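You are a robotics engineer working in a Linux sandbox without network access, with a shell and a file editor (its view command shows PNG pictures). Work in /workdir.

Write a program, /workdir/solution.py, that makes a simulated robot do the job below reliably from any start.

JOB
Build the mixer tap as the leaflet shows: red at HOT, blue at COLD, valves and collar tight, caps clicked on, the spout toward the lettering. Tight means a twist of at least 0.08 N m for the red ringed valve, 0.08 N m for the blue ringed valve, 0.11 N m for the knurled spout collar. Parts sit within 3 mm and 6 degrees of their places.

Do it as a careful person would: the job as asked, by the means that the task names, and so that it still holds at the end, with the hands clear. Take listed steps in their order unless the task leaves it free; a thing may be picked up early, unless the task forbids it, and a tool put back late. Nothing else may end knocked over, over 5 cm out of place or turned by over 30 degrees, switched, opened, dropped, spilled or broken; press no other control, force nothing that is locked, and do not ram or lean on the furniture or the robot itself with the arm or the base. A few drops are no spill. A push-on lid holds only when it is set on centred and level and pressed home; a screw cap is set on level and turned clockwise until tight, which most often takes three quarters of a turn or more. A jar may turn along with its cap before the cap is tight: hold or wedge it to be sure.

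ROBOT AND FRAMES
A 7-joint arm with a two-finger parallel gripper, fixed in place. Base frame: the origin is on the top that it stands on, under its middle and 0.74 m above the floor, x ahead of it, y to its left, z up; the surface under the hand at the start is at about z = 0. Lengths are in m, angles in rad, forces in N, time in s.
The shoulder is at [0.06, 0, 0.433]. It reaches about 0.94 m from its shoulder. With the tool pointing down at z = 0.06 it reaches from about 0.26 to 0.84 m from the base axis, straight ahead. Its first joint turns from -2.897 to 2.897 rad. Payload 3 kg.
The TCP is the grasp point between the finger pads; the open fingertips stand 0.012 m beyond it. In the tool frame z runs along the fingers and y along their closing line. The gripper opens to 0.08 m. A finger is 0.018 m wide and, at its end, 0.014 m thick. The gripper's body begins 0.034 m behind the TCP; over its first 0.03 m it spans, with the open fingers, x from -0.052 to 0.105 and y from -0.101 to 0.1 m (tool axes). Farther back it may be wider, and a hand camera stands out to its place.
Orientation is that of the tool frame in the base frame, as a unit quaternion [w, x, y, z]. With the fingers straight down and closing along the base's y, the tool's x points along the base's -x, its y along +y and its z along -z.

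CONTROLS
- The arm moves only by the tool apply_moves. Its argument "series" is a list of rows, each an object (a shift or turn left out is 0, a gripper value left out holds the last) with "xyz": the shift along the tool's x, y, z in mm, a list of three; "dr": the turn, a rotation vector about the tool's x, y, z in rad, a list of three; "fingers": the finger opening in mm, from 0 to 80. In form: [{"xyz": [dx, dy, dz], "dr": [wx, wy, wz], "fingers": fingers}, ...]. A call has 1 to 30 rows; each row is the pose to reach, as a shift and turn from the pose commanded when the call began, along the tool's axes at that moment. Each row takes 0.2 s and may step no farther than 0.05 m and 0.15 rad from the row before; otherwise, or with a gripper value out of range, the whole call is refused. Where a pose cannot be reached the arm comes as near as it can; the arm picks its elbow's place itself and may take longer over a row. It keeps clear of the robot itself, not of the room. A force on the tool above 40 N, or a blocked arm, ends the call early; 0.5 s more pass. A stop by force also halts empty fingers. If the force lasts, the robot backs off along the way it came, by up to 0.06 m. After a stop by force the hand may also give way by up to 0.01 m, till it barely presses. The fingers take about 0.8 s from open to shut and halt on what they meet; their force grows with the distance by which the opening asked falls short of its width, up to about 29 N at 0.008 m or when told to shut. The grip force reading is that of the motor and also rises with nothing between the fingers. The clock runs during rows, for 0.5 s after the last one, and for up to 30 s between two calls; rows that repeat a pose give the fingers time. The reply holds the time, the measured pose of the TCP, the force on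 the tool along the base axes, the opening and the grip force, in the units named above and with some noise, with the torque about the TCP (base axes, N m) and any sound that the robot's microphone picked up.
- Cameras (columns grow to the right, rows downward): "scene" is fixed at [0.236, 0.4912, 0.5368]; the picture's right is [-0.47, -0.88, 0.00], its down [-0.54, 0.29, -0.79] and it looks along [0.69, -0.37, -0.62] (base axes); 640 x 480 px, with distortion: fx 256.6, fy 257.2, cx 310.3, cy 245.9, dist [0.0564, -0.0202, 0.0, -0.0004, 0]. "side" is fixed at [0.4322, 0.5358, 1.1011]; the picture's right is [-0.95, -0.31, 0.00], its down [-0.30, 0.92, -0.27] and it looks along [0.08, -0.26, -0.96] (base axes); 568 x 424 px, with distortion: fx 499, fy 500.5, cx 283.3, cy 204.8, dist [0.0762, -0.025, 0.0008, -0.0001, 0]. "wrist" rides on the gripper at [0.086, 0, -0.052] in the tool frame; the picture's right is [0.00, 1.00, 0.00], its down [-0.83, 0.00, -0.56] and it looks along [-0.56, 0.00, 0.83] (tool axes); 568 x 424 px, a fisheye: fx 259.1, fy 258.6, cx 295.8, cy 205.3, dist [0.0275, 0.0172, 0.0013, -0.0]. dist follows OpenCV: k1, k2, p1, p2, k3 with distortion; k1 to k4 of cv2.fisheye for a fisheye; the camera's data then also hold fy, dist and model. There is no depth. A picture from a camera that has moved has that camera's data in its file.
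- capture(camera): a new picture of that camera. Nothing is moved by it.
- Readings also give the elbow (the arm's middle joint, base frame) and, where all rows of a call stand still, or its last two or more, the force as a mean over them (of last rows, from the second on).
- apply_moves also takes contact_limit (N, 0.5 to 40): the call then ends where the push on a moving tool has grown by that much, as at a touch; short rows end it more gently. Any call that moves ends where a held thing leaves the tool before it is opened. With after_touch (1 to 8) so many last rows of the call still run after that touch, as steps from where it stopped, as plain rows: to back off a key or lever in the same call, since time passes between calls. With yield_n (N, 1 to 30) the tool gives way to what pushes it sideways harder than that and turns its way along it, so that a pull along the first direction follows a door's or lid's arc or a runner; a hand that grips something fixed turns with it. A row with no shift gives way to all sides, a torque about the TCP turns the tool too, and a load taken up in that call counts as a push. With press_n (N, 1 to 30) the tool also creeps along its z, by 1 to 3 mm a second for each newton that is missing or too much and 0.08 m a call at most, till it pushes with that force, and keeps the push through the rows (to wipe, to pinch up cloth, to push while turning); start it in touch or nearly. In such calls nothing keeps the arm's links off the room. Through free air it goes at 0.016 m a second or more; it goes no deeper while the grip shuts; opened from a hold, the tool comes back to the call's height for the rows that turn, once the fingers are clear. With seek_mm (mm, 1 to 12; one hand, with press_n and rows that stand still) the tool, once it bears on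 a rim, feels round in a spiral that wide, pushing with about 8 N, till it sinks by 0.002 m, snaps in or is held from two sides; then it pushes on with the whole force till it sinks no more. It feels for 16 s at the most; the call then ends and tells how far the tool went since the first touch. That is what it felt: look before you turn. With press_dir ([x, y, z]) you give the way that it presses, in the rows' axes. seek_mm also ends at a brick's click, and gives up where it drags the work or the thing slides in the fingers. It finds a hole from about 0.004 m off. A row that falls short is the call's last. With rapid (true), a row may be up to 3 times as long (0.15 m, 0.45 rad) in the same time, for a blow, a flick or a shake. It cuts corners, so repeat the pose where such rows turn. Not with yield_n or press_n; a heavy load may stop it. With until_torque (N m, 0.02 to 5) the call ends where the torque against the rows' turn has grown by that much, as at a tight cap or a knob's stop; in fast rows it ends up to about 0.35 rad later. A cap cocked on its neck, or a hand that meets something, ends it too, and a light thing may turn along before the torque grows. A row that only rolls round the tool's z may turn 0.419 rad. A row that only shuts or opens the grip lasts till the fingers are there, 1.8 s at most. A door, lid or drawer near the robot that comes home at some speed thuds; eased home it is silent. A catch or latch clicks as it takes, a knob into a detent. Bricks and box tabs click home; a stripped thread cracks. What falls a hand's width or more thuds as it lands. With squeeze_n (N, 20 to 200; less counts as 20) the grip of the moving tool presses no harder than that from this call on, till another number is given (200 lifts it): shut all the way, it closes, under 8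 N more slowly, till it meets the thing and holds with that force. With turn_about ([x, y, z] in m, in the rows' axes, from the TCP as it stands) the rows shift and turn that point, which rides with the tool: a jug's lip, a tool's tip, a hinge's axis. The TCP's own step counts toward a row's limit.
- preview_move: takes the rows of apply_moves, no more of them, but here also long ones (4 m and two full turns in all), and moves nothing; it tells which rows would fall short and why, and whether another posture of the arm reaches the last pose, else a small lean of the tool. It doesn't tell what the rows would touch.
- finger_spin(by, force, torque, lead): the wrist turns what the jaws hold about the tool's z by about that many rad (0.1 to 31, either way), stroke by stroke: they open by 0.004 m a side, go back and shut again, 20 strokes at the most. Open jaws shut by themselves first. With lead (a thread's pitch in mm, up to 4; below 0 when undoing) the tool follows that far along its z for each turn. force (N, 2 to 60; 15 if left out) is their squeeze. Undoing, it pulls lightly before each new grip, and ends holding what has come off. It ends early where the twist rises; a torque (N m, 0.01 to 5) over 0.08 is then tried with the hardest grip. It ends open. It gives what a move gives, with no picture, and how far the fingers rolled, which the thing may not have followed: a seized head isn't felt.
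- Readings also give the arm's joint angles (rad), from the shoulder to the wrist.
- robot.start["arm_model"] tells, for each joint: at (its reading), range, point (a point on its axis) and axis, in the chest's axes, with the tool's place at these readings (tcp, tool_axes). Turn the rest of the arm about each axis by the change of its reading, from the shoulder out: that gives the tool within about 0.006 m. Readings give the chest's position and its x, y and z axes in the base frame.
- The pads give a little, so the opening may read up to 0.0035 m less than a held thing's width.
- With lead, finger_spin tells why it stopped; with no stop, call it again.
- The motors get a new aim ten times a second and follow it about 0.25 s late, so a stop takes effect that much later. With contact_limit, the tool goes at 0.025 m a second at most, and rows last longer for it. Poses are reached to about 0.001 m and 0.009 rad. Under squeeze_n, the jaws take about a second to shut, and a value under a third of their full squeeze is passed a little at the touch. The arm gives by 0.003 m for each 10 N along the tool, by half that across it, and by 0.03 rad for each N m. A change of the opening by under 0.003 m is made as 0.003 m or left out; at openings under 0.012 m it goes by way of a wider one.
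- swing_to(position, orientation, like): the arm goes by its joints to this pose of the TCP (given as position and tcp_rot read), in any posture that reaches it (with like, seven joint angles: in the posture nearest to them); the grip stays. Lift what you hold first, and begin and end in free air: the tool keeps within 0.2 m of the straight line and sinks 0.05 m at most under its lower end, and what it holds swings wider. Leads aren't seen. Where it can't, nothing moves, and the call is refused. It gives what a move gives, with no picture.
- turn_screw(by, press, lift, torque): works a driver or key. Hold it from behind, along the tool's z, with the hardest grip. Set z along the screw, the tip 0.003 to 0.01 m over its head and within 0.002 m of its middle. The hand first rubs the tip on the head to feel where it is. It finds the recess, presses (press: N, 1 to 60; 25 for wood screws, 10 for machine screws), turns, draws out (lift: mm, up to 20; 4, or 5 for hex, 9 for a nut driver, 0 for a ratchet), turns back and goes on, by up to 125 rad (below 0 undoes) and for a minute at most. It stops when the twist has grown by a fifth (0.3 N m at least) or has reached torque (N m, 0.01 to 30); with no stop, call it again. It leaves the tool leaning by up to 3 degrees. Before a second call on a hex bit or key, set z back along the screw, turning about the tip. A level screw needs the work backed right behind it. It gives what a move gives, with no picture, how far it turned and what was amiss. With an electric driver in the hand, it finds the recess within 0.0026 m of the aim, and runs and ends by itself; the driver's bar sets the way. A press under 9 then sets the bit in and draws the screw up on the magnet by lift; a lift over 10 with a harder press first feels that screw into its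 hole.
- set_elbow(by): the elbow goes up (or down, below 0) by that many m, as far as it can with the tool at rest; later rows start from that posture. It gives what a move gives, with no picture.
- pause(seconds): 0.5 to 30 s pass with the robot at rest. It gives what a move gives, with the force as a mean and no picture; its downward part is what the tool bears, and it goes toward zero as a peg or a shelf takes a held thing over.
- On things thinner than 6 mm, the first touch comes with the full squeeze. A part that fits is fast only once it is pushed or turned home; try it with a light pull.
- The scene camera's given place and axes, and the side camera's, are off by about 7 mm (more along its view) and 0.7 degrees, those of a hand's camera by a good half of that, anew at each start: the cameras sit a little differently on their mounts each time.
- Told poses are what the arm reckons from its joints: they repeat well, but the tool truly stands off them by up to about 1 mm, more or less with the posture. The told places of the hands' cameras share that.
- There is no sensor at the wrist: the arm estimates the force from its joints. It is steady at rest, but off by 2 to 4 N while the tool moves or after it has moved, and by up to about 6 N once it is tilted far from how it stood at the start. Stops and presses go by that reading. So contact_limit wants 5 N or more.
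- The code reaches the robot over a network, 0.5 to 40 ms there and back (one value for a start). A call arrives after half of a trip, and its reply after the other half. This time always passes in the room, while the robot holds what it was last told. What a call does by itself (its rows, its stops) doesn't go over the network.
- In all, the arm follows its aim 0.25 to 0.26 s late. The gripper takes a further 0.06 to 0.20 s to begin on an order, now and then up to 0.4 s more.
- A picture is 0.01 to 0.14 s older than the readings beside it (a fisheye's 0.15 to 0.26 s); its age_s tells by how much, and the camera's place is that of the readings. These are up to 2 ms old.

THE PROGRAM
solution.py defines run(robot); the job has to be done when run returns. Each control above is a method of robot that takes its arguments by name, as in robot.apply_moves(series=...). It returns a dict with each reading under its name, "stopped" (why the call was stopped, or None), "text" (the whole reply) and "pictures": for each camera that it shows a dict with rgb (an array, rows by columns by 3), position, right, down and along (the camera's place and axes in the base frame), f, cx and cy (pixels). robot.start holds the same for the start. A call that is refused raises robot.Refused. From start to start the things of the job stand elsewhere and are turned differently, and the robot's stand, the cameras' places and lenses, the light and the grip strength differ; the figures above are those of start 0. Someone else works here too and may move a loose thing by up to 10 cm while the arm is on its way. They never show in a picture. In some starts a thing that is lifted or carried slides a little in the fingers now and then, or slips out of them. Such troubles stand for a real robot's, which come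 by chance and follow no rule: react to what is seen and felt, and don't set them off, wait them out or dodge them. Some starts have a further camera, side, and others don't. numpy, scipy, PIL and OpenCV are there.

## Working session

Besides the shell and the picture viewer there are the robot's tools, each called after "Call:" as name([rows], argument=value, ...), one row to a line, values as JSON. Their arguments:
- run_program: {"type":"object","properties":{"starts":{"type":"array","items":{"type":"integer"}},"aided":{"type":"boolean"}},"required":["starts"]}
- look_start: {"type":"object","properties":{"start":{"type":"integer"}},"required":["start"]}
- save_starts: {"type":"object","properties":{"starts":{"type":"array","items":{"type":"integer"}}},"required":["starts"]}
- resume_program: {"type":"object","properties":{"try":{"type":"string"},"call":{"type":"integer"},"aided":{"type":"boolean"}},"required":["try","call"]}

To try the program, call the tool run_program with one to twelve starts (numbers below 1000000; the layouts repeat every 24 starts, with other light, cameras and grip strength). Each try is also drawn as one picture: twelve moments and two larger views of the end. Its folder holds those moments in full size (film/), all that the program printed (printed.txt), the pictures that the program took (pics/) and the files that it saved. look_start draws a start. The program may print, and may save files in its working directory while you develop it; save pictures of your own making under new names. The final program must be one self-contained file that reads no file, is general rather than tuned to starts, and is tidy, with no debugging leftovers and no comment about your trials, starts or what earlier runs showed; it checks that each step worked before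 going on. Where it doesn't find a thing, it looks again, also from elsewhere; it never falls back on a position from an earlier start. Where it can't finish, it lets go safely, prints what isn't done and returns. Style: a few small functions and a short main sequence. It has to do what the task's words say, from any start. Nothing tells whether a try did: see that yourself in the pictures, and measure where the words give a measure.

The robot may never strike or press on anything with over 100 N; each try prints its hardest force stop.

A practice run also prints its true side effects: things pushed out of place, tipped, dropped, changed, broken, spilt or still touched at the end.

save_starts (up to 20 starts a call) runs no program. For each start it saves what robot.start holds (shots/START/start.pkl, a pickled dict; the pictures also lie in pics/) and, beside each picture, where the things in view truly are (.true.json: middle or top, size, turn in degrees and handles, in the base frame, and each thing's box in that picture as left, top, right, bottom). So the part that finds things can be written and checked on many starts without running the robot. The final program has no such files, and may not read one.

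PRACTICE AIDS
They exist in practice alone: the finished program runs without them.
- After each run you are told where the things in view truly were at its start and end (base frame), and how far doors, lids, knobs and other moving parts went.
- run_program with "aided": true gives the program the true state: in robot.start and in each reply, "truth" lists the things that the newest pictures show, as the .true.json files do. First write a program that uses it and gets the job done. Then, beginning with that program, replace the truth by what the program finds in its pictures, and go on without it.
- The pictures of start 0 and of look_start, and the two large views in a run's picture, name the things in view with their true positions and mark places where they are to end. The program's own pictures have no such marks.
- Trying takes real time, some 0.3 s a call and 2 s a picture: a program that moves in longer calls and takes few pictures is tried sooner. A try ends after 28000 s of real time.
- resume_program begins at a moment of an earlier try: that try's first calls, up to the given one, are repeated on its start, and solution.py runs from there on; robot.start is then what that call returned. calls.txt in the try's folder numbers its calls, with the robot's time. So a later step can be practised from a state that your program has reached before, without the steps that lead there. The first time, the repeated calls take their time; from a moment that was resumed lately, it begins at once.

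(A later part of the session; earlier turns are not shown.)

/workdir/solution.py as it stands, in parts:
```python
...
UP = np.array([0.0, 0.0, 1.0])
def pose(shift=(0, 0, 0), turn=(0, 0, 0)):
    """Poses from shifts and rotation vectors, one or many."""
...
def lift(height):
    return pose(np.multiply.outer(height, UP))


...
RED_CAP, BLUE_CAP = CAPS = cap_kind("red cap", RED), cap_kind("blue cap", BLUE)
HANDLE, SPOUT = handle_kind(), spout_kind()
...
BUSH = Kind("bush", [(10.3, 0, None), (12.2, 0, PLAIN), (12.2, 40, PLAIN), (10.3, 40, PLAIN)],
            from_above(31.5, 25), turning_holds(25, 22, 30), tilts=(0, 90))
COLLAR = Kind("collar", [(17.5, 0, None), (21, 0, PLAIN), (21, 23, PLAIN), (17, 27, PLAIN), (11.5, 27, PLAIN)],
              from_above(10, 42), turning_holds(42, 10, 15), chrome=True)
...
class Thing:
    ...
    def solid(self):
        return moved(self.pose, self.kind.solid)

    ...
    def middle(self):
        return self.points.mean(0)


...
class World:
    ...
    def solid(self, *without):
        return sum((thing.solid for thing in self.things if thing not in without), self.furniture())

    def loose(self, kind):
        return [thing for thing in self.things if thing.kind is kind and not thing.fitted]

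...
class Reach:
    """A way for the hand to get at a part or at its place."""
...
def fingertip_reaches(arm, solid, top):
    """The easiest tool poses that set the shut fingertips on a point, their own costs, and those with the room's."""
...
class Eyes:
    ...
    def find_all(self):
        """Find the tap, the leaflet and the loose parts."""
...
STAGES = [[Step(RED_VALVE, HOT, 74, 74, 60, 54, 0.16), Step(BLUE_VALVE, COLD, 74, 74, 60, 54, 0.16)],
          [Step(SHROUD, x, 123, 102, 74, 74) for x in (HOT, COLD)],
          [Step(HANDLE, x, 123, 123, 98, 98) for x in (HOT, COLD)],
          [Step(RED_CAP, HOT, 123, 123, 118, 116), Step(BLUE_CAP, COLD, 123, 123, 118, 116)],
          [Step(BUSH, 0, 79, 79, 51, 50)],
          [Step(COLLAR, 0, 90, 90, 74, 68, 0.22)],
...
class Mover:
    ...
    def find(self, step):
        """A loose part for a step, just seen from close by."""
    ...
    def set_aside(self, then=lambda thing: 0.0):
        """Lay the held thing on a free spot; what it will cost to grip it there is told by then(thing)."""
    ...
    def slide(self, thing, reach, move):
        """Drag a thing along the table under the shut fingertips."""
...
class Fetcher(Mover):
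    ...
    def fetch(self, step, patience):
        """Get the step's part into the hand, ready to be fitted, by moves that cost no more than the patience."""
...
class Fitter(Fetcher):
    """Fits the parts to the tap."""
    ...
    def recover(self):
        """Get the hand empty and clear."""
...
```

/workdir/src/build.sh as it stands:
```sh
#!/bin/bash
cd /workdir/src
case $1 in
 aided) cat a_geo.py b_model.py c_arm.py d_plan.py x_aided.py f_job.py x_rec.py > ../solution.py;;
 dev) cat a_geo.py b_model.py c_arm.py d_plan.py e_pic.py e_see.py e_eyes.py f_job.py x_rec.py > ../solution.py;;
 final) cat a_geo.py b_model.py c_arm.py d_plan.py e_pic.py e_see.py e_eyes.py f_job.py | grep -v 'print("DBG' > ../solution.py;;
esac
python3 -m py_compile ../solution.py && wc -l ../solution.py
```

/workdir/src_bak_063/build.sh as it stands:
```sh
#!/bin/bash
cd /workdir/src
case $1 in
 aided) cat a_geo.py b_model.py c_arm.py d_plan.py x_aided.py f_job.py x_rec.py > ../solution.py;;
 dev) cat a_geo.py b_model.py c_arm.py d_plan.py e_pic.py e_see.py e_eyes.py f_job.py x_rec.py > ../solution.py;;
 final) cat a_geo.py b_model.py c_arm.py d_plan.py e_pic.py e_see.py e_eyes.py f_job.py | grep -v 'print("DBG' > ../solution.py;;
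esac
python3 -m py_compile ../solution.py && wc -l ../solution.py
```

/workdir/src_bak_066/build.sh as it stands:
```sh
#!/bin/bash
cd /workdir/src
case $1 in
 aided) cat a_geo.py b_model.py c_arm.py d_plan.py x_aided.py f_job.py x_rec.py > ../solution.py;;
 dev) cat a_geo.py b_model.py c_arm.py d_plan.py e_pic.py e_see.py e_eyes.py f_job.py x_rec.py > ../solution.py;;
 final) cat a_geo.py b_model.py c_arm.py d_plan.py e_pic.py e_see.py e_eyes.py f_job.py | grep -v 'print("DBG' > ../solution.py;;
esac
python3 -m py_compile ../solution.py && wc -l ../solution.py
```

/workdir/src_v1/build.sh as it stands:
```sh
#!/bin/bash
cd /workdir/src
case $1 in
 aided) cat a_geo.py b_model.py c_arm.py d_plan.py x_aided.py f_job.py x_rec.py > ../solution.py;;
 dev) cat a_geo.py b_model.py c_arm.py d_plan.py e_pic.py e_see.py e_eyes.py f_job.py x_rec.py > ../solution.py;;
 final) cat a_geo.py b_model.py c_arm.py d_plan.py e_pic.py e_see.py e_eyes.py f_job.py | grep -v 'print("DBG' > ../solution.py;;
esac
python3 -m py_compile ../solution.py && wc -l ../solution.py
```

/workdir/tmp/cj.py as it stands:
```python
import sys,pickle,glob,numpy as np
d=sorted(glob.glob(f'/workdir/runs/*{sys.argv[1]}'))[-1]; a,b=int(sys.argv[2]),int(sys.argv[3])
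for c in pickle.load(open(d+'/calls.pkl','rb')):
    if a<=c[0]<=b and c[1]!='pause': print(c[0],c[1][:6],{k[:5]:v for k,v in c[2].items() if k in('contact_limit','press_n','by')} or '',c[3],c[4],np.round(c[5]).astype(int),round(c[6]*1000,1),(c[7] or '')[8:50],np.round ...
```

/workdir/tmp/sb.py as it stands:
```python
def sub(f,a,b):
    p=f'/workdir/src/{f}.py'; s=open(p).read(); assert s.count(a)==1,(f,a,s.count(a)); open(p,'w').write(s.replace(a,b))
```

```bash
cd /workdir/tmp; python3 - <<'EOF'
from sb import sub
sub('d_plan','def fingertip_reaches(arm, solid, top):','def fingertip_reaches(arm, solid, top, hollow):')
sub('d_plan','''+ abs(x) / 5 + abs(y) / 15
''','''+ abs(x) / 5 + abs(y) / 15
    extra += 10 * hollow * (lowest[:, 1] != 0)      # a single fingertip may wedge in the hole
''')
sub('d_plan','fingertip_reaches(arm, solid, top)\n','fingertip_reaches(arm, solid, top, hollow=thing.kind in (COLLAR, BUSH))\n')
EOF
cat > mk_slide.py <<'EOF'
src=''.join(open(f'/workdir/src/{n}.py').read() for n in 'a_geo b_model c_arm d_plan e_pic e_see e_eyes f_job'.split())
src+='''

def run(robot):
    F=Fitter(robot); a,w,E=F.arm,F.world,F.eyes
    E.find_all(); step=STAGES[5][0]
    w.things=[t for t in w.things if t.kind is COLLAR or t.kind is SPOUT or t.kind in VALVES or norm(t.middle-w.loose(COLLAR)[0].middle)>90 or 1]
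    for t in w.loose(BLUE_CAP):
        F.fetch(STAGES[3][1],40); F.set_aside()
    for k in range(3):
        try: F.fetch(step,12); F.set_aside(); print('FETCHED',k); break
        except Trouble as e: print('fetch trouble',e); F.recover()
'''
open('/workdir/solution.py','w').write(src+open('/workdir/src/x_rec.py').read())
EOF
python3 mk_slide.py; python3 -m py_compile ../solution.py
```

```text
(no output)
```

Call:
run_program(starts=[10,34,82,106], aided=true)

```text
start 10: the program ran to its end; ended at 164 s after 81 calls; force stops 0; side effects: none; picture: runs/068_start10/film.png
truly, at the start (base frame, m): valve shroud middle [0.241, 0.072, 0.012], turned 129.0 degrees; cross handle middle [0.359, 0.125, 0.009], turned -63.0 degrees; valve shroud middle [0.833, 0.002, 0.012], turned 47.0 degrees; cross handle middle [0.646, -0.019, 0.009], turned -143.0 degrees; spout bush middle [0.503, -0.015, 0.02], turned 148.0 degrees; swan neck spout middle [0.816, 0.255, 0.106], turned 90.0 degrees; red ringed valve middle [0.615, 0.307, 0.011], turned 55.0 degrees; red handle cap middle [0.29, 0.213, 0.007], turned 149.0 degrees; blue ringed valve middle [0.63, 0.255, 0.051], turned 0.0 degrees; blue handle cap middle [0.851, 0.147, 0.007], turned -161.0 degrees; knurled spout collar middle [0.857, 0.2, 0.014], turned -7.0 degrees; leaflet middle [0.47, 0.45, 0.133], turned -1.0 degrees
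truly, at the end (base frame, m): valve shroud middle [0.241, 0.072, 0.012], turned 129.0 degrees; cross handle middle [0.359, 0.125, 0.009], turned -63.0 degrees; valve shroud middle [0.833, 0.002, 0.012], turned 47.0 degrees; cross handle middle [0.646, -0.019, 0.009], turned -143.0 degrees; spout bush middle [0.559, -0.022, 0.02], turned 147.0 degrees; swan neck spout middle [0.816, 0.255, 0.106], turned 90.0 degrees; red ringed valve middle [0.615, 0.307, 0.011], turned 55.0 degrees; red handle cap middle [0.29, 0.213, 0.007], turned 149.0 degrees; blue ringed valve middle [0.63, 0.255, 0.051], turned 0.0 degrees; blue handle cap middle [0.399, -0.079, 0.007], turned -131.0 degrees; knurled spout collar middle [0.559, -0.08, 0.014], turned 68.0 degrees
FETCHED 0 | cpu 24

start 34: the program ran to its end; ended at 158 s after 80 calls; force stops 0; side effects: none; picture: runs/068_start34/film.png
truly, at the start (base frame, m): valve shroud middle [0.241, 0.072, 0.012], turned 129.0 degrees; cross handle middle [0.359, 0.125, 0.009], turned -63.0 degrees; valve shroud middle [0.833, 0.002, 0.012], turned 47.0 degrees; cross handle middle [0.646, -0.019, 0.009], turned -143.0 degrees; spout bush middle [0.503, -0.015, 0.02], turned 148.0 degrees; swan neck spout middle [0.816, 0.255, 0.106], turned 90.0 degrees; red ringed valve middle [0.615, 0.307, 0.011], turned 55.0 degrees; red handle cap middle [0.29, 0.213, 0.007], turned 149.0 degrees; blue ringed valve middle [0.63, 0.255, 0.051], turned 0.0 degrees; blue handle cap middle [0.851, 0.147, 0.007], turned -161.0 degrees; knurled spout collar middle [0.857, 0.2, 0.014], turned -7.0 degrees; leaflet middle [0.47, 0.45, 0.133], turned -1.0 degrees
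truly, at the end (base frame, m): valve shroud middle [0.241, 0.072, 0.012], turned 129.0 degrees; cross handle middle [0.359, 0.125, 0.009], turned -63.0 degrees; valve shroud middle [0.833, 0.002, 0.012], turned 47.0 degrees; cross handle middle [0.646, -0.019, 0.009], turned -143.0 degrees; spout bush middle [0.503, -0.015, 0.02], turned 148.0 degrees; swan neck spout middle [0.816, 0.255, 0.106], turned 90.0 degrees; red ringed valve middle [0.615, 0.307, 0.011], turned 55.0 degrees; red handle cap middle [0.29, 0.213, 0.007], turned 149.0 degrees; blue ringed valve middle [0.63, 0.255, 0.051], turned 0.0 degrees; blue handle cap middle [0.398, -0.077, 0.007], turned -87.0 degrees; knurled spout collar middle [0.56, -0.081, 0.014], turned 68.0 degrees
FETCHED 0 | cpu 24

start 82: the program ran to its end; ended at 159 s after 80 calls; force stops 0; side effects: none; picture: runs/068_start82/film.png
truly, at the start (base frame, m): valve shroud middle [0.241, 0.072, 0.012], turned 129.0 degrees; cross handle middle [0.359, 0.125, 0.009], turned -63.0 degrees; valve shroud middle [0.833, 0.002, 0.012], turned 47.0 degrees; cross handle middle [0.646, -0.019, 0.009], turned -143.0 degrees; spout bush middle [0.503, -0.015, 0.02], turned 148.0 degrees; swan neck spout middle [0.816, 0.255, 0.106], turned 90.0 degrees; red ringed valve middle [0.615, 0.307, 0.011], turned 55.0 degrees; red handle cap middle [0.29, 0.213, 0.007], turned 149.0 degrees; blue ringed valve middle [0.63, 0.255, 0.051], turned 0.0 degrees; blue handle cap middle [0.851, 0.147, 0.007], turned -161.0 degrees; knurled spout collar middle [0.857, 0.2, 0.014], turned -7.0 degrees; leaflet middle [0.47, 0.45, 0.133], turned -1.0 degrees
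truly, at the end (base frame, m): valve shroud middle [0.241, 0.072, 0.012], turned 129.0 degrees; cross handle middle [0.359, 0.125, 0.009], turned -63.0 degrees; valve shroud middle [0.833, 0.002, 0.012], turned 47.0 degrees; cross handle middle [0.646, -0.019, 0.009], turned -143.0 degrees; spout bush middle [0.503, -0.015, 0.02], turned 148.0 degrees; swan neck spout middle [0.816, 0.255, 0.106], turned 90.0 degrees; red ringed valve middle [0.615, 0.307, 0.011], turned 55.0 degrees; red handle cap middle [0.29, 0.213, 0.007], turned 149.0 degrees; blue ringed valve middle [0.63, 0.255, 0.051], turned 0.0 degrees; blue handle cap middle [0.397, -0.075, 0.007], turned -87.0 degrees; knurled spout collar middle [0.559, -0.08, 0.014], turned 67.0 degrees
FETCHED 0 | cpu 24

start 106: the program ran to its end; ended at 198 s after 96 calls; force stops 0; side effects: none; picture: runs/068_start106/film.png
truly, at the start (base frame, m): valve shroud middle [0.241, 0.072, 0.012], turned 129.0 degrees; cross handle middle [0.359, 0.125, 0.009], turned -63.0 degrees; valve shroud middle [0.833, 0.002, 0.012], turned 47.0 degrees; cross handle middle [0.646, -0.019, 0.009], turned -143.0 degrees; spout bush middle [0.503, -0.015, 0.02], turned 148.0 degrees; swan neck spout middle [0.816, 0.255, 0.106], turned 90.0 degrees; red ringed valve middle [0.615, 0.307, 0.011], turned 55.0 degrees; red handle cap middle [0.29, 0.213, 0.007], turned 149.0 degrees; blue ringed valve middle [0.63, 0.255, 0.051], turned 0.0 degrees; blue handle cap middle [0.851, 0.147, 0.007], turned -161.0 degrees; knurled spout collar middle [0.857, 0.2, 0.014], turned -7.0 degrees; leaflet middle [0.47, 0.45, 0.133], turned -1.0 degrees
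truly, at the end (base frame, m): valve shroud middle [0.241, 0.072, 0.012], turned 129.0 degrees; cross handle middle [0.359, 0.125, 0.009], turned -63.0 degrees; valve shroud middle [0.833, 0.002, 0.012], turned 47.0 degrees; cross handle middle [0.646, -0.019, 0.009], turned -143.0 degrees; spout bush middle [0.503, -0.015, 0.02], turned 148.0 degrees; swan neck spout middle [0.816, 0.255, 0.106], turned 90.0 degrees; red ringed valve middle [0.615, 0.307, 0.011], turned 55.0 degrees; red handle cap middle [0.29, 0.213, 0.007], turned 149.0 degrees; blue ringed valve middle [0.63, 0.255, 0.051], turned 0.0 degrees; blue handle cap middle [0.401, -0.08, 0.007], turned -44.0 degrees; knurled spout collar middle [0.915, 0.203, 0.014], turned -7.0 degrees
fetch trouble the collar is not where it was
fetch trouble there is no room to grip the collar
fetch trouble there is no room to grip the collar | cpu 29
```

```bash
cd /workdir; for s in 10 34 82; do grep -A4 "slide plan" runs/068_start$s/log.txt | cut -c1-110; done; cd tmp; python3 cj.py 068_start34 1 90 | grep slide | cut -c1-150; grep -B8 -A3 "Trying again" ../runs/067_start243/log.txt | cut -c1-120;  grep -B4 -A3 "Trying again" ../runs/067_start244/log.txt | cut -c1-120
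```

```text
DBG foot [0.3 0.1 0.2] tilt 0 [-0.4  0.6 -0.1  2.2  0.2  0.4 -1.4]
[66]DBG hand 0.58 [0.4 0.1 0.3] [-0. -0. -0.]
DBG heard snap 116.4
[67]DBG aim [ 0.1 -0.1  0.1]
DBG height 1.0 0.7
DBG == blue cap at COLD 646.5
[68]DBG found blue cap 0.78 [ 220. -324.    8.] 0
DBG plan 0.2 inf
Trying again: there is no free way for the hand
DBG == blue cap at COLD 660.6
[69][70]DBG found blue cap 0.83 [ 220. -324.    8.] 0
DBG plan 0.1 inf
[57]DBG found handle 0.67 [658.   5.   9.] 0
DBG plan 0.1 inf
[58]DBG refit handle 0.71 [ 0.1 -0.2  0. ]
DBG grip handle 0.0 29 cost 0.1 tilt 0 [ 0.   0.9 -0.   1.9  0.   0.3  0.7]
Trying again: the fingers did not get round the handle
DBG == handle at COLD 632.5
[59]DBG gone handle [658.   5.   9.] 0.0
DBG new handle [735. -10.   9.] 0.66
```

```bash
cd /workdir/tmp; cat > mk_slide.py <<'EOF'
src=''.join(open(f'/workdir/src/{n}.py').read() for n in 'a_geo b_model c_arm d_plan e_pic e_see e_eyes f_job'.split())
src+='''

def run(robot):
    F=Fitter(robot); a,w,E=F.arm,F.world,F.eyes
    E.find_all(); step=STAGES[5][0]
    F.fetch(STAGES[3][1],40); F.set_aside()
    out=[]
    for goal in [(857,100),(880,150),(830,90),(870,140),(800,100)]:
        try:
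            t=F.find(step); old=t.middle; top=old*[1,1,0]+27*UP; solid=w.solid(t)
            move=pose(np.append(goal-old[:2],0))
            tools,extra,c0=fingertip_reaches(a,solid,top,True)
            costs=np.max([c0]+[extra+a.costs(solid,pose(s*move[:3,3])@tools,0) for s in (.5,1)],axis=0)
            if not np.isfinite(costs.min()): out.append('inf'); continue
            T=tools[costs.argmin()]
            F.slide(t,Reach(tool=T,hover=lift(40)@T),move)
            t=F.find(step); out.append(f"{np.round(np.degrees(np.arcsin(T[2,:2])))} miss {np.round(t.middle[:2]-goal)} r{t.rank}")
        except Trouble as e: out.append(str(e)); F.recover()
    print('; '.join(out))
'''
open('/workdir/solution.py','w').write(src+open('/workdir/src/x_rec.py').read())
EOF
python3 mk_slide.py; python3 -m py_compile ../solution.py
```

```text
(no output)
```

Call:
run_program(starts=[10,34], aided=true)

```text
start 10: the program ran to its end; ended at 326 s after 149 calls; force stops 0; side effects: none; picture: runs/069_start10/film.png
truly, at the start (base frame, m): valve shroud middle [0.241, 0.072, 0.012], turned 129.0 degrees; cross handle middle [0.359, 0.125, 0.009], turned -63.0 degrees; valve shroud middle [0.833, 0.002, 0.012], turned 47.0 degrees; cross handle middle [0.646, -0.019, 0.009], turned -143.0 degrees; spout bush middle [0.503, -0.015, 0.02], turned 148.0 degrees; swan neck spout middle [0.816, 0.255, 0.106], turned 90.0 degrees; red ringed valve middle [0.615, 0.307, 0.011], turned 55.0 degrees; red handle cap middle [0.29, 0.213, 0.007], turned 149.0 degrees; blue ringed valve middle [0.63, 0.255, 0.051], turned 0.0 degrees; blue handle cap middle [0.851, 0.147, 0.007], turned -161.0 degrees; knurled spout collar middle [0.857, 0.2, 0.014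], turned -7.0 degrees; leaflet middle [0.47, 0.45, 0.133], turned -1.0 degrees
truly, at the end (base frame, m): valve shroud middle [0.241, 0.072, 0.012], turned 129.0 degrees; cross handle middle [0.359, 0.125, 0.009], turned -63.0 degrees; valve shroud middle [0.833, 0.002, 0.012], turned 47.0 degrees; cross handle middle [0.646, -0.019, 0.009], turned -143.0 degrees; spout bush middle [0.503, -0.015, 0.02], turned 148.0 degrees; swan neck spout middle [0.816, 0.255, 0.106], turned 90.0 degrees; red ringed valve middle [0.615, 0.307, 0.011], turned 55.0 degrees; red handle cap middle [0.29, 0.213, 0.007], turned 149.0 degrees; blue ringed valve middle [0.63, 0.255, 0.051], turned 0.0 degrees; blue handle cap middle [0.399, -0.081, 0.007], turned -130.0 degrees; knurled spout collar middle [0.801, 0.101, 0.014], turned -7.0 degrees
 r0 | cpu 44

start 34: the program ran to its end; ended at 327 s after 152 calls; force stops 0; side effects: none; picture: runs/069_start34/film.png
truly, at the start (base frame, m): valve shroud middle [0.241, 0.072, 0.012], turned 129.0 degrees; cross handle middle [0.359, 0.125, 0.009], turned -63.0 degrees; valve shroud middle [0.833, 0.002, 0.012], turned 47.0 degrees; cross handle middle [0.646, -0.019, 0.009], turned -143.0 degrees; spout bush middle [0.503, -0.015, 0.02], turned 148.0 degrees; swan neck spout middle [0.816, 0.255, 0.106], turned 90.0 degrees; red ringed valve middle [0.615, 0.307, 0.011], turned 55.0 degrees; red handle cap middle [0.29, 0.213, 0.007], turned 149.0 degrees; blue ringed valve middle [0.63, 0.255, 0.051], turned 0.0 degrees; blue handle cap middle [0.851, 0.147, 0.007], turned -161.0 degrees; knurled spout collar middle [0.857, 0.2, 0.014], turned -7.0 degrees; leaflet middle [0.47, 0.45, 0.133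], turned -1.0 degrees
truly, at the end (base frame, m): valve shroud middle [0.241, 0.072, 0.012], turned 129.0 degrees; cross handle middle [0.359, 0.125, 0.009], turned -63.0 degrees; valve shroud middle [0.833, 0.002, 0.012], turned 47.0 degrees; cross handle middle [0.646, -0.019, 0.009], turned -143.0 degrees; spout bush middle [0.503, -0.015, 0.02], turned 148.0 degrees; swan neck spout middle [0.816, 0.255, 0.106], turned 90.0 degrees; red ringed valve middle [0.615, 0.307, 0.011], turned 55.0 degrees; red handle cap middle [0.29, 0.213, 0.007], turned 149.0 degrees; blue ringed valve middle [0.63, 0.255, 0.051], turned 0.0 degrees; blue handle cap middle [0.399, -0.078, 0.007], turned -86.0 degrees; knurled spout collar middle [0.801, 0.101, 0.014], turned -8.0 degrees
 r0 | cpu 45
```

```bash
cd /workdir; for s in 10 34; do tail -3 runs/069_start$s/log.txt | grep -v "DBG end" | cut -c1-330; grep "DBG slid " runs/069_start$s/log.txt | tr '\n' ' '; done; cd tmp; python3 cj.py 069_start34 1 150 | grep "slide" | head -8 | cut -c1-110
```

```text
[29]DBG found collar 0.66 [801. 100.  16.] 0
[49.  0.] miss [-1.  0.] r0; [28.  0.] miss [-1.  0.] r0; [-28.   0.] miss [0. 0.] r0; [-21.   0.] miss [ 1. -2.] r0; [28.  0.] miss [1. 0.] r0
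DBG slid [  0.2 -99.2   0.3] [  0.3 -98.9   0. ] DBG slid [24.9 49.2  0.5] [23.8 49.6  0. ] DBG slid [-48.4 -59.8   0.5] [-49.6 -60.1   0. ] DBG slid [41.6 49.9  0.5] [39.9 49.7  0. ] DBG slid [-70.6 -37.9   0.5] [-70.9 -38.4   0. ] [29]DBG found collar 0.67 [801. 101.  16.] 0
[49.  0.] miss [ 0. -1.] r0; [-35.   0.] miss [1. 0.] r0; [-28.   0.] miss [-0.  1.] r0; [-21.   0.] miss [-0.  0.] r0; [28.  0.] miss [1. 1.] r0
DBG slid [   0.5 -101.1   -0.2] [ -0.3 -99.7   0. ] DBG slid [23.2 51.8 -0.3] [22.8 51.1  0. ] DBG slid [-50.1 -59.8  -0.1] [-50.4 -60.    0. ] DBG slid [40.4 50.  -0. ] [40.  49.2  0. ] DBG slid [-68.7 -40.1  -0.3] [-69.9 -40.1   0. ] 69 apply_ {'conta': 5} 8 [855.7 196.   41.3] [ 0  0 -1] 0.0 in row 6: the force on the tool changed by [0.  1.
71 apply_ {'conta': 16} 30 [856.1 154.   41.4] [2 4 4] 0.0  [-0.   1.4  0.3  0.9  1.   0.6  1.3] line<slide
72 apply_ {'conta': 16} 30 [855.6 107.3  41.4] [0 3 3] 0.0  [-0.1  1.4  0.3  1.   1.   0.6  1.2] line<slide
73 apply_ {'conta': 16} 7 [856.2  95.8  41.5] [0 2 4] 0.0  [-0.1  1.4  0.3  1.   1.   0.6  1.2] line<slide
88 apply_ {'conta': 5} 8 [858.3  98.5  42. ] [0 0 0] 0.0 in row 6: the force on the tool changed by [-0.2  1.4
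90 apply_ {'conta': 16} 30 [876.6 137.1  41.8] [-1 -2  4] 0.0  [-0.1  1.5  0.4  0.9  0.1  0.4 -1. ] line<slide
91 apply_ {'conta': 16} 8 [880.7 151.   41.7] [-1 -2  2] 0.0  [-0.1  1.5  0.4  0.8  0.1  0.4 -1. ] line<slide
108 apply_ {'conta': 5} 8 [882.8 150.5  41.5] [-1  0  0] 0.0 in row 6: the force on the tool changed by [ 0.1 
```

```bash
cd /workdir; src/build.sh final; python3 tmp/lint.py; awk 'length>120' solution.py; grep -n "DBG\|open(\|pickle\|truth" solution.py; grep -n "#" solution.py | grep -v "^[0-9]*:# ---" | cut -d'#' -f2- | cut -c1-110 | head -60; cp solution.py tmp/solution_070.py; cp -r src src_bak_070
```

```text
2128 ../solution.py
[(19, 'rake'), (19, 'searches'), (20, 'fallen_spouts'), (20, 'match'), (21, 'best_spot'), (22, 'spot_leaflet'), (24, 'build'), (27, 'best_reach')] 206
[] False []
 the last three come of pictures that show too little
 The hand, in the tool frame. A finger is given from the face of its pad.
 The robot's own pole, foot, plate and column, in the base frame.
 The tap's frame: origin on the table under the middle port, x from HOT to COLD, y away from the lettering.
 The leaflet's frame: origin under the middle of its front edge, y backward.
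 the tool's pose in the part's frame
 out over the foot, up and in over the top: (radius, height, paint up to here)
 those with which it can be fitted
 further ones that only serve to move it
 in degrees, at which it may rest on a level top, the handiest first
 points whose paint is known
 so that leaning fingers stand midway between them
 it leans by its weight, within the play of its seat
 how well it matched the pictures
 how many of its edges' marks they showed
 the kinds of part that may have tumbled
 The wrist and the forearm as balls: on the tool's axis (z, radius), and from the wrist joint on
 (share of the way to the elbow, offset along that joint's axis, radius).
 the elbow stays bent, and the wrist does not fold back
 the postures that the arm has failed to take
 that halts the fingers, too
 a single fingertip may wedge in the hole
 a hexagon may tip up
 scores of a match
 it slides up or down
 so that no search is like the one before it
 it passes over all that is there
 it meets its seat
 it has slid on as far as it goes by itself
 it is screwed or pressed home
 N m, well over the least that counts as tight
 of the threads
 takes the fingers off the spout
 a stain may pass for a tumbled part
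 shutting across the part, the fingers centre it between them
 the part that each step has put on
```

Call:
run_program(starts=[254,255,256,257,258,259,260,261,262,263,264,265])

```text
start 254: the program ran to its end; ended at 885 s after 470 calls; force stops 0; side effects: none; picture: runs/070_start254/film.png
truly, at the start (base frame, m): valve shroud middle [0.323, 0.242, 0.012], turned 112.0 degrees; cross handle middle [0.084, 0.324, 0.009], turned 13.0 degrees; valve shroud middle [0.44, 0.314, 0.012], turned -21.0 degrees; cross handle middle [0.537, 0.676, 0.009], turned -151.0 degrees; spout bush middle [0.411, 0.375, 0.02], turned -160.0 degrees; swan neck spout middle [0.397, 0.687, 0.106], turned 135.0 degrees; red ringed valve middle [0.246, 0.468, 0.011], turned 129.0 degrees; red handle cap middle [0.254, 0.222, 0.007], turned 161.0 degrees; blue ringed valve middle [0.285, 0.639, 0.011], turned 128.0 degrees; blue handle cap middle [0.474, 0.622, 0.007], turned 160.0 degrees; knurled spout collar middle [0.649, 0.497, 0.014], turned -38.0 degrees; leaflet middle [-0.019, 0.557, 0.133], turned 44.0 degrees
truly, at the end (base frame, m): valve shroud middle [0.276, 0.375, 0.086], turned 127.0 degrees; cross handle middle [0.276, 0.375, 0.107], turned -46.0 degrees; valve shroud middle [0.403, 0.502, 0.086], turned -5.0 degrees; cross handle middle [0.403, 0.502, 0.107], turned -134.0 degrees; spout bush middle [0.339, 0.439, 0.071], turned -143.0 degrees; swan neck spout middle [0.383, 0.396, 0.163], turned 46.0 degrees; red ringed valve middle [0.276, 0.375, 0.089], turned 15.0 degrees; red handle cap middle [0.276, 0.375, 0.123], turned 175.0 degrees; blue ringed valve middle [0.403, 0.502, 0.089], turned -105.0 degrees; blue handle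 cap middle [0.403, 0.502, 0.123], turned -170.0 degrees; knurled spout collar middle [0.34, 0.438, 0.082], turned -7.0 degrees
The tap is built.

start 255: the program ran to its end; ended at 877 s after 450 calls; force stops 0; side effects: none; picture: runs/070_start255/film.png
truly, at the start (base frame, m): valve shroud middle [0.748, 0.239, 0.012], turned -135.0 degrees; cross handle middle [0.487, 0.427, 0.009], turned -123.0 degrees; valve shroud middle [0.252, 0.224, 0.012], turned 168.0 degrees; cross handle middle [0.346, 0.324, 0.009], turned 153.0 degrees; spout bush middle [0.748, 0.315, 0.02], turned -79.0 degrees; swan neck spout middle [0.487, -0.015, 0.106], turned -45.0 degrees; red ringed valve middle [0.679, 0.116, 0.011], turned -37.0 degrees; red handle cap middle [0.811, 0.361, 0.007], turned 22.0 degrees; blue ringed valve middle [0.619, 0.117, 0.051], turned -135.0 degrees; blue handle cap middle [0.349, 0.092, 0.007], turned 36.0 degrees; knurled spout collar middle [0.349, 0.021, 0.014], turned -140.0 degrees; leaflet middle [0.878, 0.113, 0.133], turned -133.0 degrees
truly, at the end (base frame, m): valve shroud middle [0.609, 0.297, 0.086], turned -150.0 degrees; cross handle middle [0.608, 0.297, 0.107], turned -135.0 degrees; valve shroud middle [0.481, 0.17, 0.086], turned 138.0 degrees; cross handle middle [0.481, 0.169, 0.107], turned 134.0 degrees; spout bush middle [0.545, 0.233, 0.071], turned -35.0 degrees; swan neck spout middle [0.501, 0.276, 0.163], turned -135.0 degrees; red ringed valve middle [0.608, 0.297, 0.089], turned 15.0 degrees; red handle cap middle [0.608, 0.297, 0.123], turned 21.0 degrees; blue ringed valve middle [0.481, 0.17, 0.089], turned -152.0 degrees; blue handle cap middle [0.481, 0.17, 0.123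], turned 35.0 degrees; knurled spout collar middle [0.544, 0.233, 0.082], turned -110.0 degrees
The tap is built.

start 256: the program ran to its end; ended at 893 s after 464 calls; force stops 1, the hardest at 40 N; side effects: none; picture: runs/070_start256/film.png
truly, at the start (base frame, m): valve shroud middle [0.223, 0.404, 0.012], turned -21.0 degrees; cross handle middle [0.179, 0.239, 0.009], turned 44.0 degrees; valve shroud middle [0.667, 0.052, 0.012], turned 69.0 degrees; cross handle middle [0.451, 0.113, 0.009], turned 42.0 degrees; spout bush middle [0.313, 0.173, 0.02], turned -40.0 degrees; swan neck spout middle [0.666, 0.405, 0.106], turned 90.0 degrees; red ringed valve middle [0.409, 0.45, 0.011], turned -106.0 degrees; red handle cap middle [0.234, 0.346, 0.007], turned -77.0 degrees; blue ringed valve middle [0.501, 0.486, 0.011], turned -52.0 degrees; blue handle cap middle [0.691, 0.34, 0.007], turned -37.0 degrees; knurled spout collar middle [0.843, 0.251, 0.014], turned 88.0 degrees; leaflet middle [0.275, 0.602, 0.133], turned 3.0 degrees
truly, at the end (base frame, m): valve shroud middle [0.36, 0.27, 0.086], turned -65.0 degrees; cross handle middle [0.36, 0.27, 0.107], turned 1.0 degrees; valve shroud middle [0.54, 0.27, 0.086], turned 114.0 degrees; cross handle middle [0.54, 0.27, 0.107], turned 90.0 degrees; spout bush middle [0.45, 0.27, 0.07], turned -71.0 degrees; swan neck spout middle [0.449, 0.21, 0.163], turned -1.0 degrees; red ringed valve middle [0.36, 0.27, 0.089], turned 20.0 degrees; red handle cap middle [0.36, 0.27, 0.123], turned -77.0 degrees; blue ringed valve middle [0.54, 0.27, 0.089], turned -120.0 degrees; blue handle cap middle [0.54, 0.27, 0.123], turned -82.0 degrees; knurled spout collar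 middle [0.45, 0.27, 0.082], turned 46.0 degrees
The tap is built.

start 257: the program ran to its end; ended at 845 s after 446 calls; force stops 0; side effects: none; picture: runs/070_start257/film.png
truly, at the start (base frame, m): valve shroud middle [0.254, 0.256, 0.012], turned 134.0 degrees; cross handle middle [0.36, 0.143, 0.009], turned 103.0 degrees; valve shroud middle [0.582, 0.126, 0.012], turned 143.0 degrees; cross handle middle [0.501, 0.156, 0.009], turned -72.0 degrees; spout bush middle [0.123, 0.39, 0.02], turned -53.0 degrees; swan neck spout middle [0.716, 0.455, 0.106], turned 90.0 degrees; red ringed valve middle [0.46, 0.455, 0.051], turned 0.0 degrees; red handle cap middle [0.21, 0.4, 0.007], turned -170.0 degrees; blue ringed valve middle [0.536, 0.552, 0.011], turned -176.0 degrees; blue handle cap middle [0.736, 0.299, 0.007], turned 54.0 degrees; knurled spout collar middle [0.815, 0.148, 0.014], turned -175.0 degrees; leaflet middle [0.295, 0.626, 0.133], turned 11.0 degrees
truly, at the end (base frame, m): valve shroud middle [0.41, 0.32, 0.086], turned 134.0 degrees; cross handle middle [0.41, 0.32, 0.107], turned 91.0 degrees; valve shroud middle [0.59, 0.32, 0.086], turned 143.0 degrees; cross handle middle [0.59, 0.32, 0.107], turned -92.0 degrees; spout bush middle [0.5, 0.321, 0.07], turned -90.0 degrees; swan neck spout middle [0.501, 0.259, 0.163], turned 0.0 degrees; red ringed valve middle [0.41, 0.32, 0.089], turned 47.0 degrees; red handle cap middle [0.41, 0.32, 0.123], turned 132.0 degrees; blue ringed valve middle [0.59, 0.32, 0.089], turned -179.0 degrees; blue handle cap middle [0.59, 0.32, 0.123], turned 99.0 degrees; knurled spout collar middle [0.5, 0.32, 0.082], turned -101.0 degrees
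The tap is built.

start 258: the program ran to its end; ended at 961 s after 509 calls; force stops 0; side effects: none; picture: runs/070_start258/film.png
truly, at the start (base frame, m): valve shroud middle [0.22, 0.729, 0.012], turned 143.0 degrees; cross handle middle [0.083, 0.789, 0.009], turned -78.0 degrees; valve shroud middle [0.34, 0.067, 0.012], turned 124.0 degrees; cross handle middle [0.129, 0.516, 0.009], turned -53.0 degrees; spout bush middle [0.42, 0.662, 0.02], turned 167.0 degrees; swan neck spout middle [0.455, 0.284, 0.106], turned 0.0 degrees; red ringed valve middle [0.403, 0.51, 0.011], turned 179.0 degrees; red handle cap middle [0.373, 0.751, 0.007], turned -94.0 degrees; blue ringed valve middle [0.418, 0.474, 0.026], turned -71.0 degrees; blue handle cap middle [0.407, 0.259, 0.007], turned -113.0 degrees; knurled spout collar middle [0.286, 0.218, 0.014], turned 30.0 degrees
truly, at the end (base frame, m): valve shroud middle [0.321, 0.59, 0.086], turned 130.0 degrees; cross handle middle [0.32, 0.59, 0.107], turned -89.0 degrees; valve shroud middle [0.32, 0.41, 0.086], turned 154.0 degrees; cross handle middle [0.32, 0.411, 0.107], turned -90.0 degrees; spout bush middle [0.32, 0.5, 0.071], turned -126.0 degrees; swan neck spout middle [0.26, 0.499, 0.163], turned -89.0 degrees; red ringed valve middle [0.32, 0.59, 0.089], turned 0.0 degrees; red handle cap middle [0.32, 0.59, 0.123], turned -64.0 degrees; blue ringed valve middle [0.32, 0.41, 0.089], turned 76.0 degrees; blue handle cap middle [0.32, 0.41, 0.123], turned -83.0 degrees; knurled spout collar middle [0.32, 0.5, 0.082], turned 60.0 degrees
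Trying again: the blue valve is not where it was
Trying again: the fingers did not get round the shroud
The tap is built.

start 259: the program ran to its end; ended at 914 s after 465 calls; force stops 0; side effects: none; picture: runs/070_start259/film.png
truly, at the start (base frame, m): valve shroud middle [0.43, 0.733, 0.012], turned -120.0 degrees; cross handle middle [0.242, 0.672, 0.009], turned -32.0 degrees; valve shroud middle [0.185, 0.388, 0.012], turned 127.0 degrees; cross handle middle [0.227, 0.078, 0.009], turned -3.0 degrees; spout bush middle [0.171, 0.536, 0.02], turned -33.0 degrees; swan neck spout middle [0.455, 0.184, 0.106], turned 0.0 degrees; red ringed valve middle [0.406, 0.4, 0.011], turned 3.0 degrees; red handle cap middle [0.397, 0.673, 0.007], turned -137.0 degrees; blue ringed valve middle [0.503, 0.31, 0.011], turned 162.0 degrees; blue handle cap middle [0.285, 0.156, 0.007], turned 8.0 degrees; knurled spout collar middle [0.363, -0.048, 0.014], turned 107.0 degrees
truly, at the end (base frame, m): valve shroud middle [0.32, 0.491, 0.086], turned 105.0 degrees; cross handle middle [0.32, 0.49, 0.107], turned -89.0 degrees; valve shroud middle [0.321, 0.31, 0.086], turned 119.0 degrees; cross handle middle [0.32, 0.31, 0.107], turned 91.0 degrees; spout bush middle [0.32, 0.4, 0.07], turned -49.0 degrees; swan neck spout middle [0.26, 0.399, 0.163], turned -90.0 degrees; red ringed valve middle [0.32, 0.49, 0.089], turned 30.0 degrees; red handle cap middle [0.32, 0.49, 0.123], turned -152.0 degrees; blue ringed valve middle [0.32, 0.31, 0.089], turned -101.0 degrees; blue handle cap middle [0.32, 0.31, 0.123], turned 23.0 degrees; knurled spout collar middle [0.32, 0.4, 0.082], turned 137.0 degrees
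Trying again: the shroud is not where it was
The tap is built.

start 260: the program ran to its end; ended at 889 s after 468 calls; force stops 0; side effects: none; picture: runs/070_start260/film.png
truly, at the start (base frame, m): valve shroud middle [0.15, 0.422, 0.012], turned -51.0 degrees; cross handle middle [0.25, 0.144, 0.009], turned 133.0 degrees; valve shroud middle [0.671, 0.15, 0.012], turned -162.0 degrees; cross handle middle [0.447, 0.074, 0.009], turned 72.0 degrees; spout bush middle [0.351, 0.223, 0.02], turned -114.0 degrees; swan neck spout middle [0.616, 0.455, 0.106], turned 90.0 degrees; red ringed valve middle [0.36, 0.404, 0.011], turned 87.0 degrees; red handle cap middle [0.057, 0.35, 0.007], turned 85.0 degrees; blue ringed valve middle [0.426, 0.414, 0.011], turned -92.0 degrees; blue handle cap middle [0.652, 0.308, 0.007], turned -159.0 degrees; knurled spout collar middle [0.74, 0.291, 0.014], turned 98.0 degrees; leaflet middle [0.385, 0.614, 0.133], turned -6.0 degrees
truly, at the end (base frame, m): valve shroud middle [0.311, 0.32, 0.086], turned -96.0 degrees; cross handle middle [0.31, 0.32, 0.107], turned -180.0 degrees; valve shroud middle [0.49, 0.32, 0.086], turned -147.0 degrees; cross handle middle [0.49, 0.32, 0.107], turned 91.0 degrees; spout bush middle [0.4, 0.321, 0.071], turned -148.0 degrees; swan neck spout middle [0.4, 0.259, 0.162], turned 0.0 degrees; red ringed valve middle [0.31, 0.32, 0.089], turned 30.0 degrees; red handle cap middle [0.31, 0.32, 0.123], turned 70.0 degrees; blue ringed valve middle [0.49, 0.32, 0.089], turned -104.0 degrees; blue handle cap middle [0.49, 0.32, 0.123], turned -148.0 degrees; knurled spout collar middle [0.4, 0.32, 0.082], turned -172.0 degrees; leaflet middle [0.385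, 0.614, 0.133], turned -6.0 degrees
Trying again: the fingers did not get round the blue cap
The tap is built.

start 261: the program ran to its end; ended at 2200 s after 1051 calls; force stops 0; side effects: none; picture: runs/070_start261/film.png
truly, at the start (base frame, m): valve shroud middle [0.831, 0.299, 0.012], turned 106.0 degrees; cross handle middle [0.616, 0.377, 0.009], turned 33.0 degrees; valve shroud middle [0.522, 0.345, 0.012], turned 44.0 degrees; cross handle middle [0.373, -0.151, 0.009], turned -28.0 degrees; spout bush middle [0.786, 0.254, 0.02], turned 79.0 degrees; swan neck spout middle [0.522, -0.05, 0.106], turned -45.0 degrees; red ringed valve middle [0.74, 0.103, 0.011], turned 134.0 degrees; red handle cap middle [0.758, 0.199, 0.007], turned 108.0 degrees; blue ringed valve middle [0.609, 0.107, 0.011], turned 135.0 degrees; blue handle cap middle [0.445, 0.035, 0.007], turned -12.0 degrees; knurled spout collar middle [0.246, 0.215, 0.014], turned 144.0 degrees
truly, at the end (base frame, m): valve shroud middle [0.644, 0.262, 0.086], turned 91.0 degrees; cross handle middle [0.645, 0.381, 0.02], turned -21.0 degrees; valve shroud middle [0.516, 0.134, 0.086], turned 0.0 degrees; cross handle middle [0.516, 0.135, 0.107], turned 46.0 degrees; spout bush middle [0.786, 0.254, 0.02], turned 79.0 degrees; swan neck spout middle [0.522, -0.05, 0.106], turned -45.0 degrees; red ringed valve middle [0.643, 0.262, 0.089], turned 7.0 degrees; red handle cap middle [0.758, 0.199, 0.007], turned 108.0 degrees; blue ringed valve middle [0.516, 0.134, 0.089], turned -78.0 degrees; blue handle cap middle [0.445, 0.035, 0.007], turned -12.0 degrees; knurled spout collar middle [0.246, 0.215, 0.014], turned 144.0 degrees; leaflet middle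 [0.867, 0.025, 0.133], turned -133.0 degrees
Trying again: the handle slipped out of the fingers
Trying again: the handle is nowhere to be seen
Trying again: the handle is nowhere to be seen
Trying again: the handle is nowhere to be seen
Trying again: the handle is nowhere to be seen
Trying again: the handle is nowhere to be seen
Trying again: the handle is nowhere to be seen
Trying again: the handle is nowhere to be seen
Stopped: the handle is nowhere to be seen. Not done: handle at HOT, red cap at HOT, blue cap at COLD, bush, collar, spout

start 262: the program ran to its end; ended at 888 s after 471 calls; force stops 0; side effects: none; picture: runs/070_start262/film.png
truly, at the start (base frame, m): valve shroud middle [0.654, 0.334, 0.012], turned 117.0 degrees; cross handle middle [0.756, 0.134, 0.009], turned -47.0 degrees; valve shroud middle [0.444, 0.136, 0.012], turned -159.0 degrees; cross handle middle [0.295, -0.012, 0.009], turned 5.0 degrees; spout bush middle [0.52, 0.264, 0.02], turned 157.0 degrees; swan neck spout middle [0.487, -0.156, 0.106], turned -45.0 degrees; red ringed valve middle [0.63, 0.051, 0.011], turned -63.0 degrees; red handle cap middle [0.678, 0.271, 0.007], turned 39.0 degrees; blue ringed valve middle [0.638, -0.068, 0.011], turned 128.0 degrees; blue handle cap middle [0.454, -0.09, 0.007], turned 78.0 degrees; knurled spout collar middle [0.364, -0.119, 0.014], turned -8.0 degrees
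truly, at the end (base frame, m): valve shroud middle [0.609, 0.156, 0.086], turned 72.0 degrees; cross handle middle [0.608, 0.155, 0.107], turned -45.0 degrees; valve shroud middle [0.481, 0.028, 0.086], turned -144.0 degrees; cross handle middle [0.481, 0.028, 0.107], turned 45.0 degrees; spout bush middle [0.545, 0.092, 0.07], turned 131.0 degrees; swan neck spout middle [0.503, 0.136, 0.163], turned -136.0 degrees; red ringed valve middle [0.608, 0.156, 0.089], turned -15.0 degrees; red handle cap middle [0.608, 0.156, 0.123], turned 54.0 degrees; blue ringed valve middle [0.481, 0.028, 0.089], turned -92.0 degrees; blue handle cap middle [0.481, 0.028, 0.123], turned 79.0 degrees; knurled spout collar middle [0.544, 0.092, 0.082], turned 8.0 degrees
The tap is built.

start 263: the program ran to its end; ended at 971 s after 488 calls; force stops 0; side effects: none; picture: runs/070_start263/film.png
truly, at the start (base frame, m): valve shroud middle [0.355, 0.147, 0.012], turned 172.0 degrees; cross handle middle [0.21, 0.195, 0.009], turned 71.0 degrees; valve shroud middle [0.781, 0.316, 0.012], turned -84.0 degrees; cross handle middle [0.52, 0.076, 0.009], turned -23.0 degrees; spout bush middle [0.42, 0.422, 0.02], turned 177.0 degrees; swan neck spout middle [0.766, 0.405, 0.106], turned 90.0 degrees; red ringed valve middle [0.49, 0.465, 0.011], turned 93.0 degrees; red handle cap middle [0.299, 0.312, 0.007], turned 21.0 degrees; blue ringed valve middle [0.572, 0.445, 0.011], turned -90.0 degrees; blue handle cap middle [0.716, 0.357, 0.007], turned 110.0 degrees; knurled spout collar middle [0.804, 0.164, 0.014], turned 180.0 degrees; leaflet middle [0.485, 0.585, 0.133], turned -4.0 degrees
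truly, at the end (base frame, m): valve shroud middle [0.461, 0.27, 0.086], turned 171.0 degrees; cross handle middle [0.46, 0.27, 0.107], turned 89.0 degrees; valve shroud middle [0.64, 0.27, 0.086], turned -42.0 degrees; cross handle middle [0.64, 0.27, 0.107], turned -91.0 degrees; swan neck spout middle [0.551, 0.209, 0.163], turned 1.0 degrees; red ringed valve middle [0.46, 0.27, 0.089], turned -1.0 degrees; red handle cap middle [0.46, 0.27, 0.123], turned 7.0 degrees; blue ringed valve middle [0.64, 0.27, 0.089], turned -165.0 degrees; blue handle cap middle [0.64, 0.27, 0.123], turned 96.0 degrees; knurled spout collar middle [0.55, 0.27, 0.082], turned 151.0 degrees
Trying again: the shroud is not where it was
The tap is built.

start 264: the program ran to its end; ended at 880 s after 453 calls; force stops 0; side effects: none; picture: runs/070_start264/film.png
truly, at the start (base frame, m): valve shroud middle [0.819, 0.31, 0.012], turned -178.0 degrees; cross handle middle [0.708, 0.453, 0.009], turned 49.0 degrees; valve shroud middle [0.316, 0.303, 0.012], turned -147.0 degrees; cross handle middle [0.381, 0.237, 0.009], turned 45.0 degrees; spout bush middle [0.459, 0.339, 0.02], turned -56.0 degrees; swan neck spout middle [0.522, -0.05, 0.106], turned -45.0 degrees; red ringed valve middle [0.735, 0.102, 0.011], turned -57.0 degrees; red handle cap middle [0.726, 0.382, 0.007], turned -12.0 degrees; blue ringed valve middle [0.631, 0.118, 0.011], turned -40.0 degrees; blue handle cap middle [0.415, -0.009, 0.007], turned -33.0 degrees; knurled spout collar middle [0.435, -0.167, 0.014], turned 111.0 degrees
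truly, at the end (base frame, m): valve shroud middle [0.644, 0.262, 0.086], turned 153.0 degrees; cross handle middle [0.644, 0.262, 0.107], turned 46.0 degrees; valve shroud middle [0.517, 0.135, 0.086], turned -147.0 degrees; cross handle middle [0.517, 0.135, 0.107], turned 43.0 degrees; spout bush middle [0.58, 0.198, 0.071], turned -86.0 degrees; swan neck spout middle [0.537, 0.24, 0.163], turned -134.0 degrees; red ringed valve middle [0.643, 0.262, 0.089], turned -135.0 degrees; red handle cap middle [0.643, 0.262, 0.123], turned -12.0 degrees; blue ringed valve middle [0.516, 0.134, 0.089], turned 55.0 degrees; blue handle cap middle [0.516, 0.134, 0.123], turned -18.0 degrees; knurled spout collar middle [0.58, 0.198, 0.082], turned -157.0 degrees
The tap is built.

start 265: the program ran to its end; ended at 1027 s after 506 calls; force stops 0; side effects: none; picture: runs/070_start265/film.png
truly, at the start (base frame, m): valve shroud middle [0.524, 0.169, 0.012], turned 124.0 degrees; cross handle middle [0.521, -0.006, 0.009], turned 56.0 degrees; valve shroud middle [0.583, 0.556, 0.012], turned 102.0 degrees; cross handle middle [0.649, 0.272, 0.009], turned 119.0 degrees; spout bush middle [0.334, 0.095, 0.02], turned 143.0 degrees; swan neck spout middle [0.468, 0.545, 0.106], turned 135.0 degrees; red ringed valve middle [0.388, 0.395, 0.011], turned -32.0 degrees; red handle cap middle [0.267, 0.078, 0.007], turned 152.0 degrees; blue ringed valve middle [0.429, 0.44, 0.011], turned -20.0 degrees; blue handle cap middle [0.57, 0.478, 0.007], turned 1.0 degrees; knurled spout collar middle [0.725, 0.439, 0.014], turned -168.0 degrees; leaflet middle [0.139, 0.469, 0.133], turned 51.0 degrees
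truly, at the end (base frame, m): valve shroud middle [0.347, 0.233, 0.086], turned 154.0 degrees; cross handle middle [0.347, 0.233, 0.107], turned 136.0 degrees; valve shroud middle [0.473, 0.361, 0.086], turned 162.0 degrees; cross handle middle [0.474, 0.361, 0.107], turned 136.0 degrees; spout bush middle [0.41, 0.297, 0.071], turned -172.0 degrees; swan neck spout middle [0.453, 0.255, 0.163], turned 45.0 degrees; red ringed valve middle [0.347, 0.233, 0.089], turned -150.0 degrees; red handle cap middle [0.347, 0.233, 0.123], turned -178.0 degrees; blue ringed valve middle [0.474, 0.361, 0.089], turned -90.0 degrees; blue handle cap middle [0.474, 0.361, 0.123], turned 16.0 degrees; knurled spout collar middle [0.41, 0.297, 0.082], turned 87.0 degrees; leaflet middle [0.139, 0.469, 0.133], turned 51.0 degrees
The tap is built.
```

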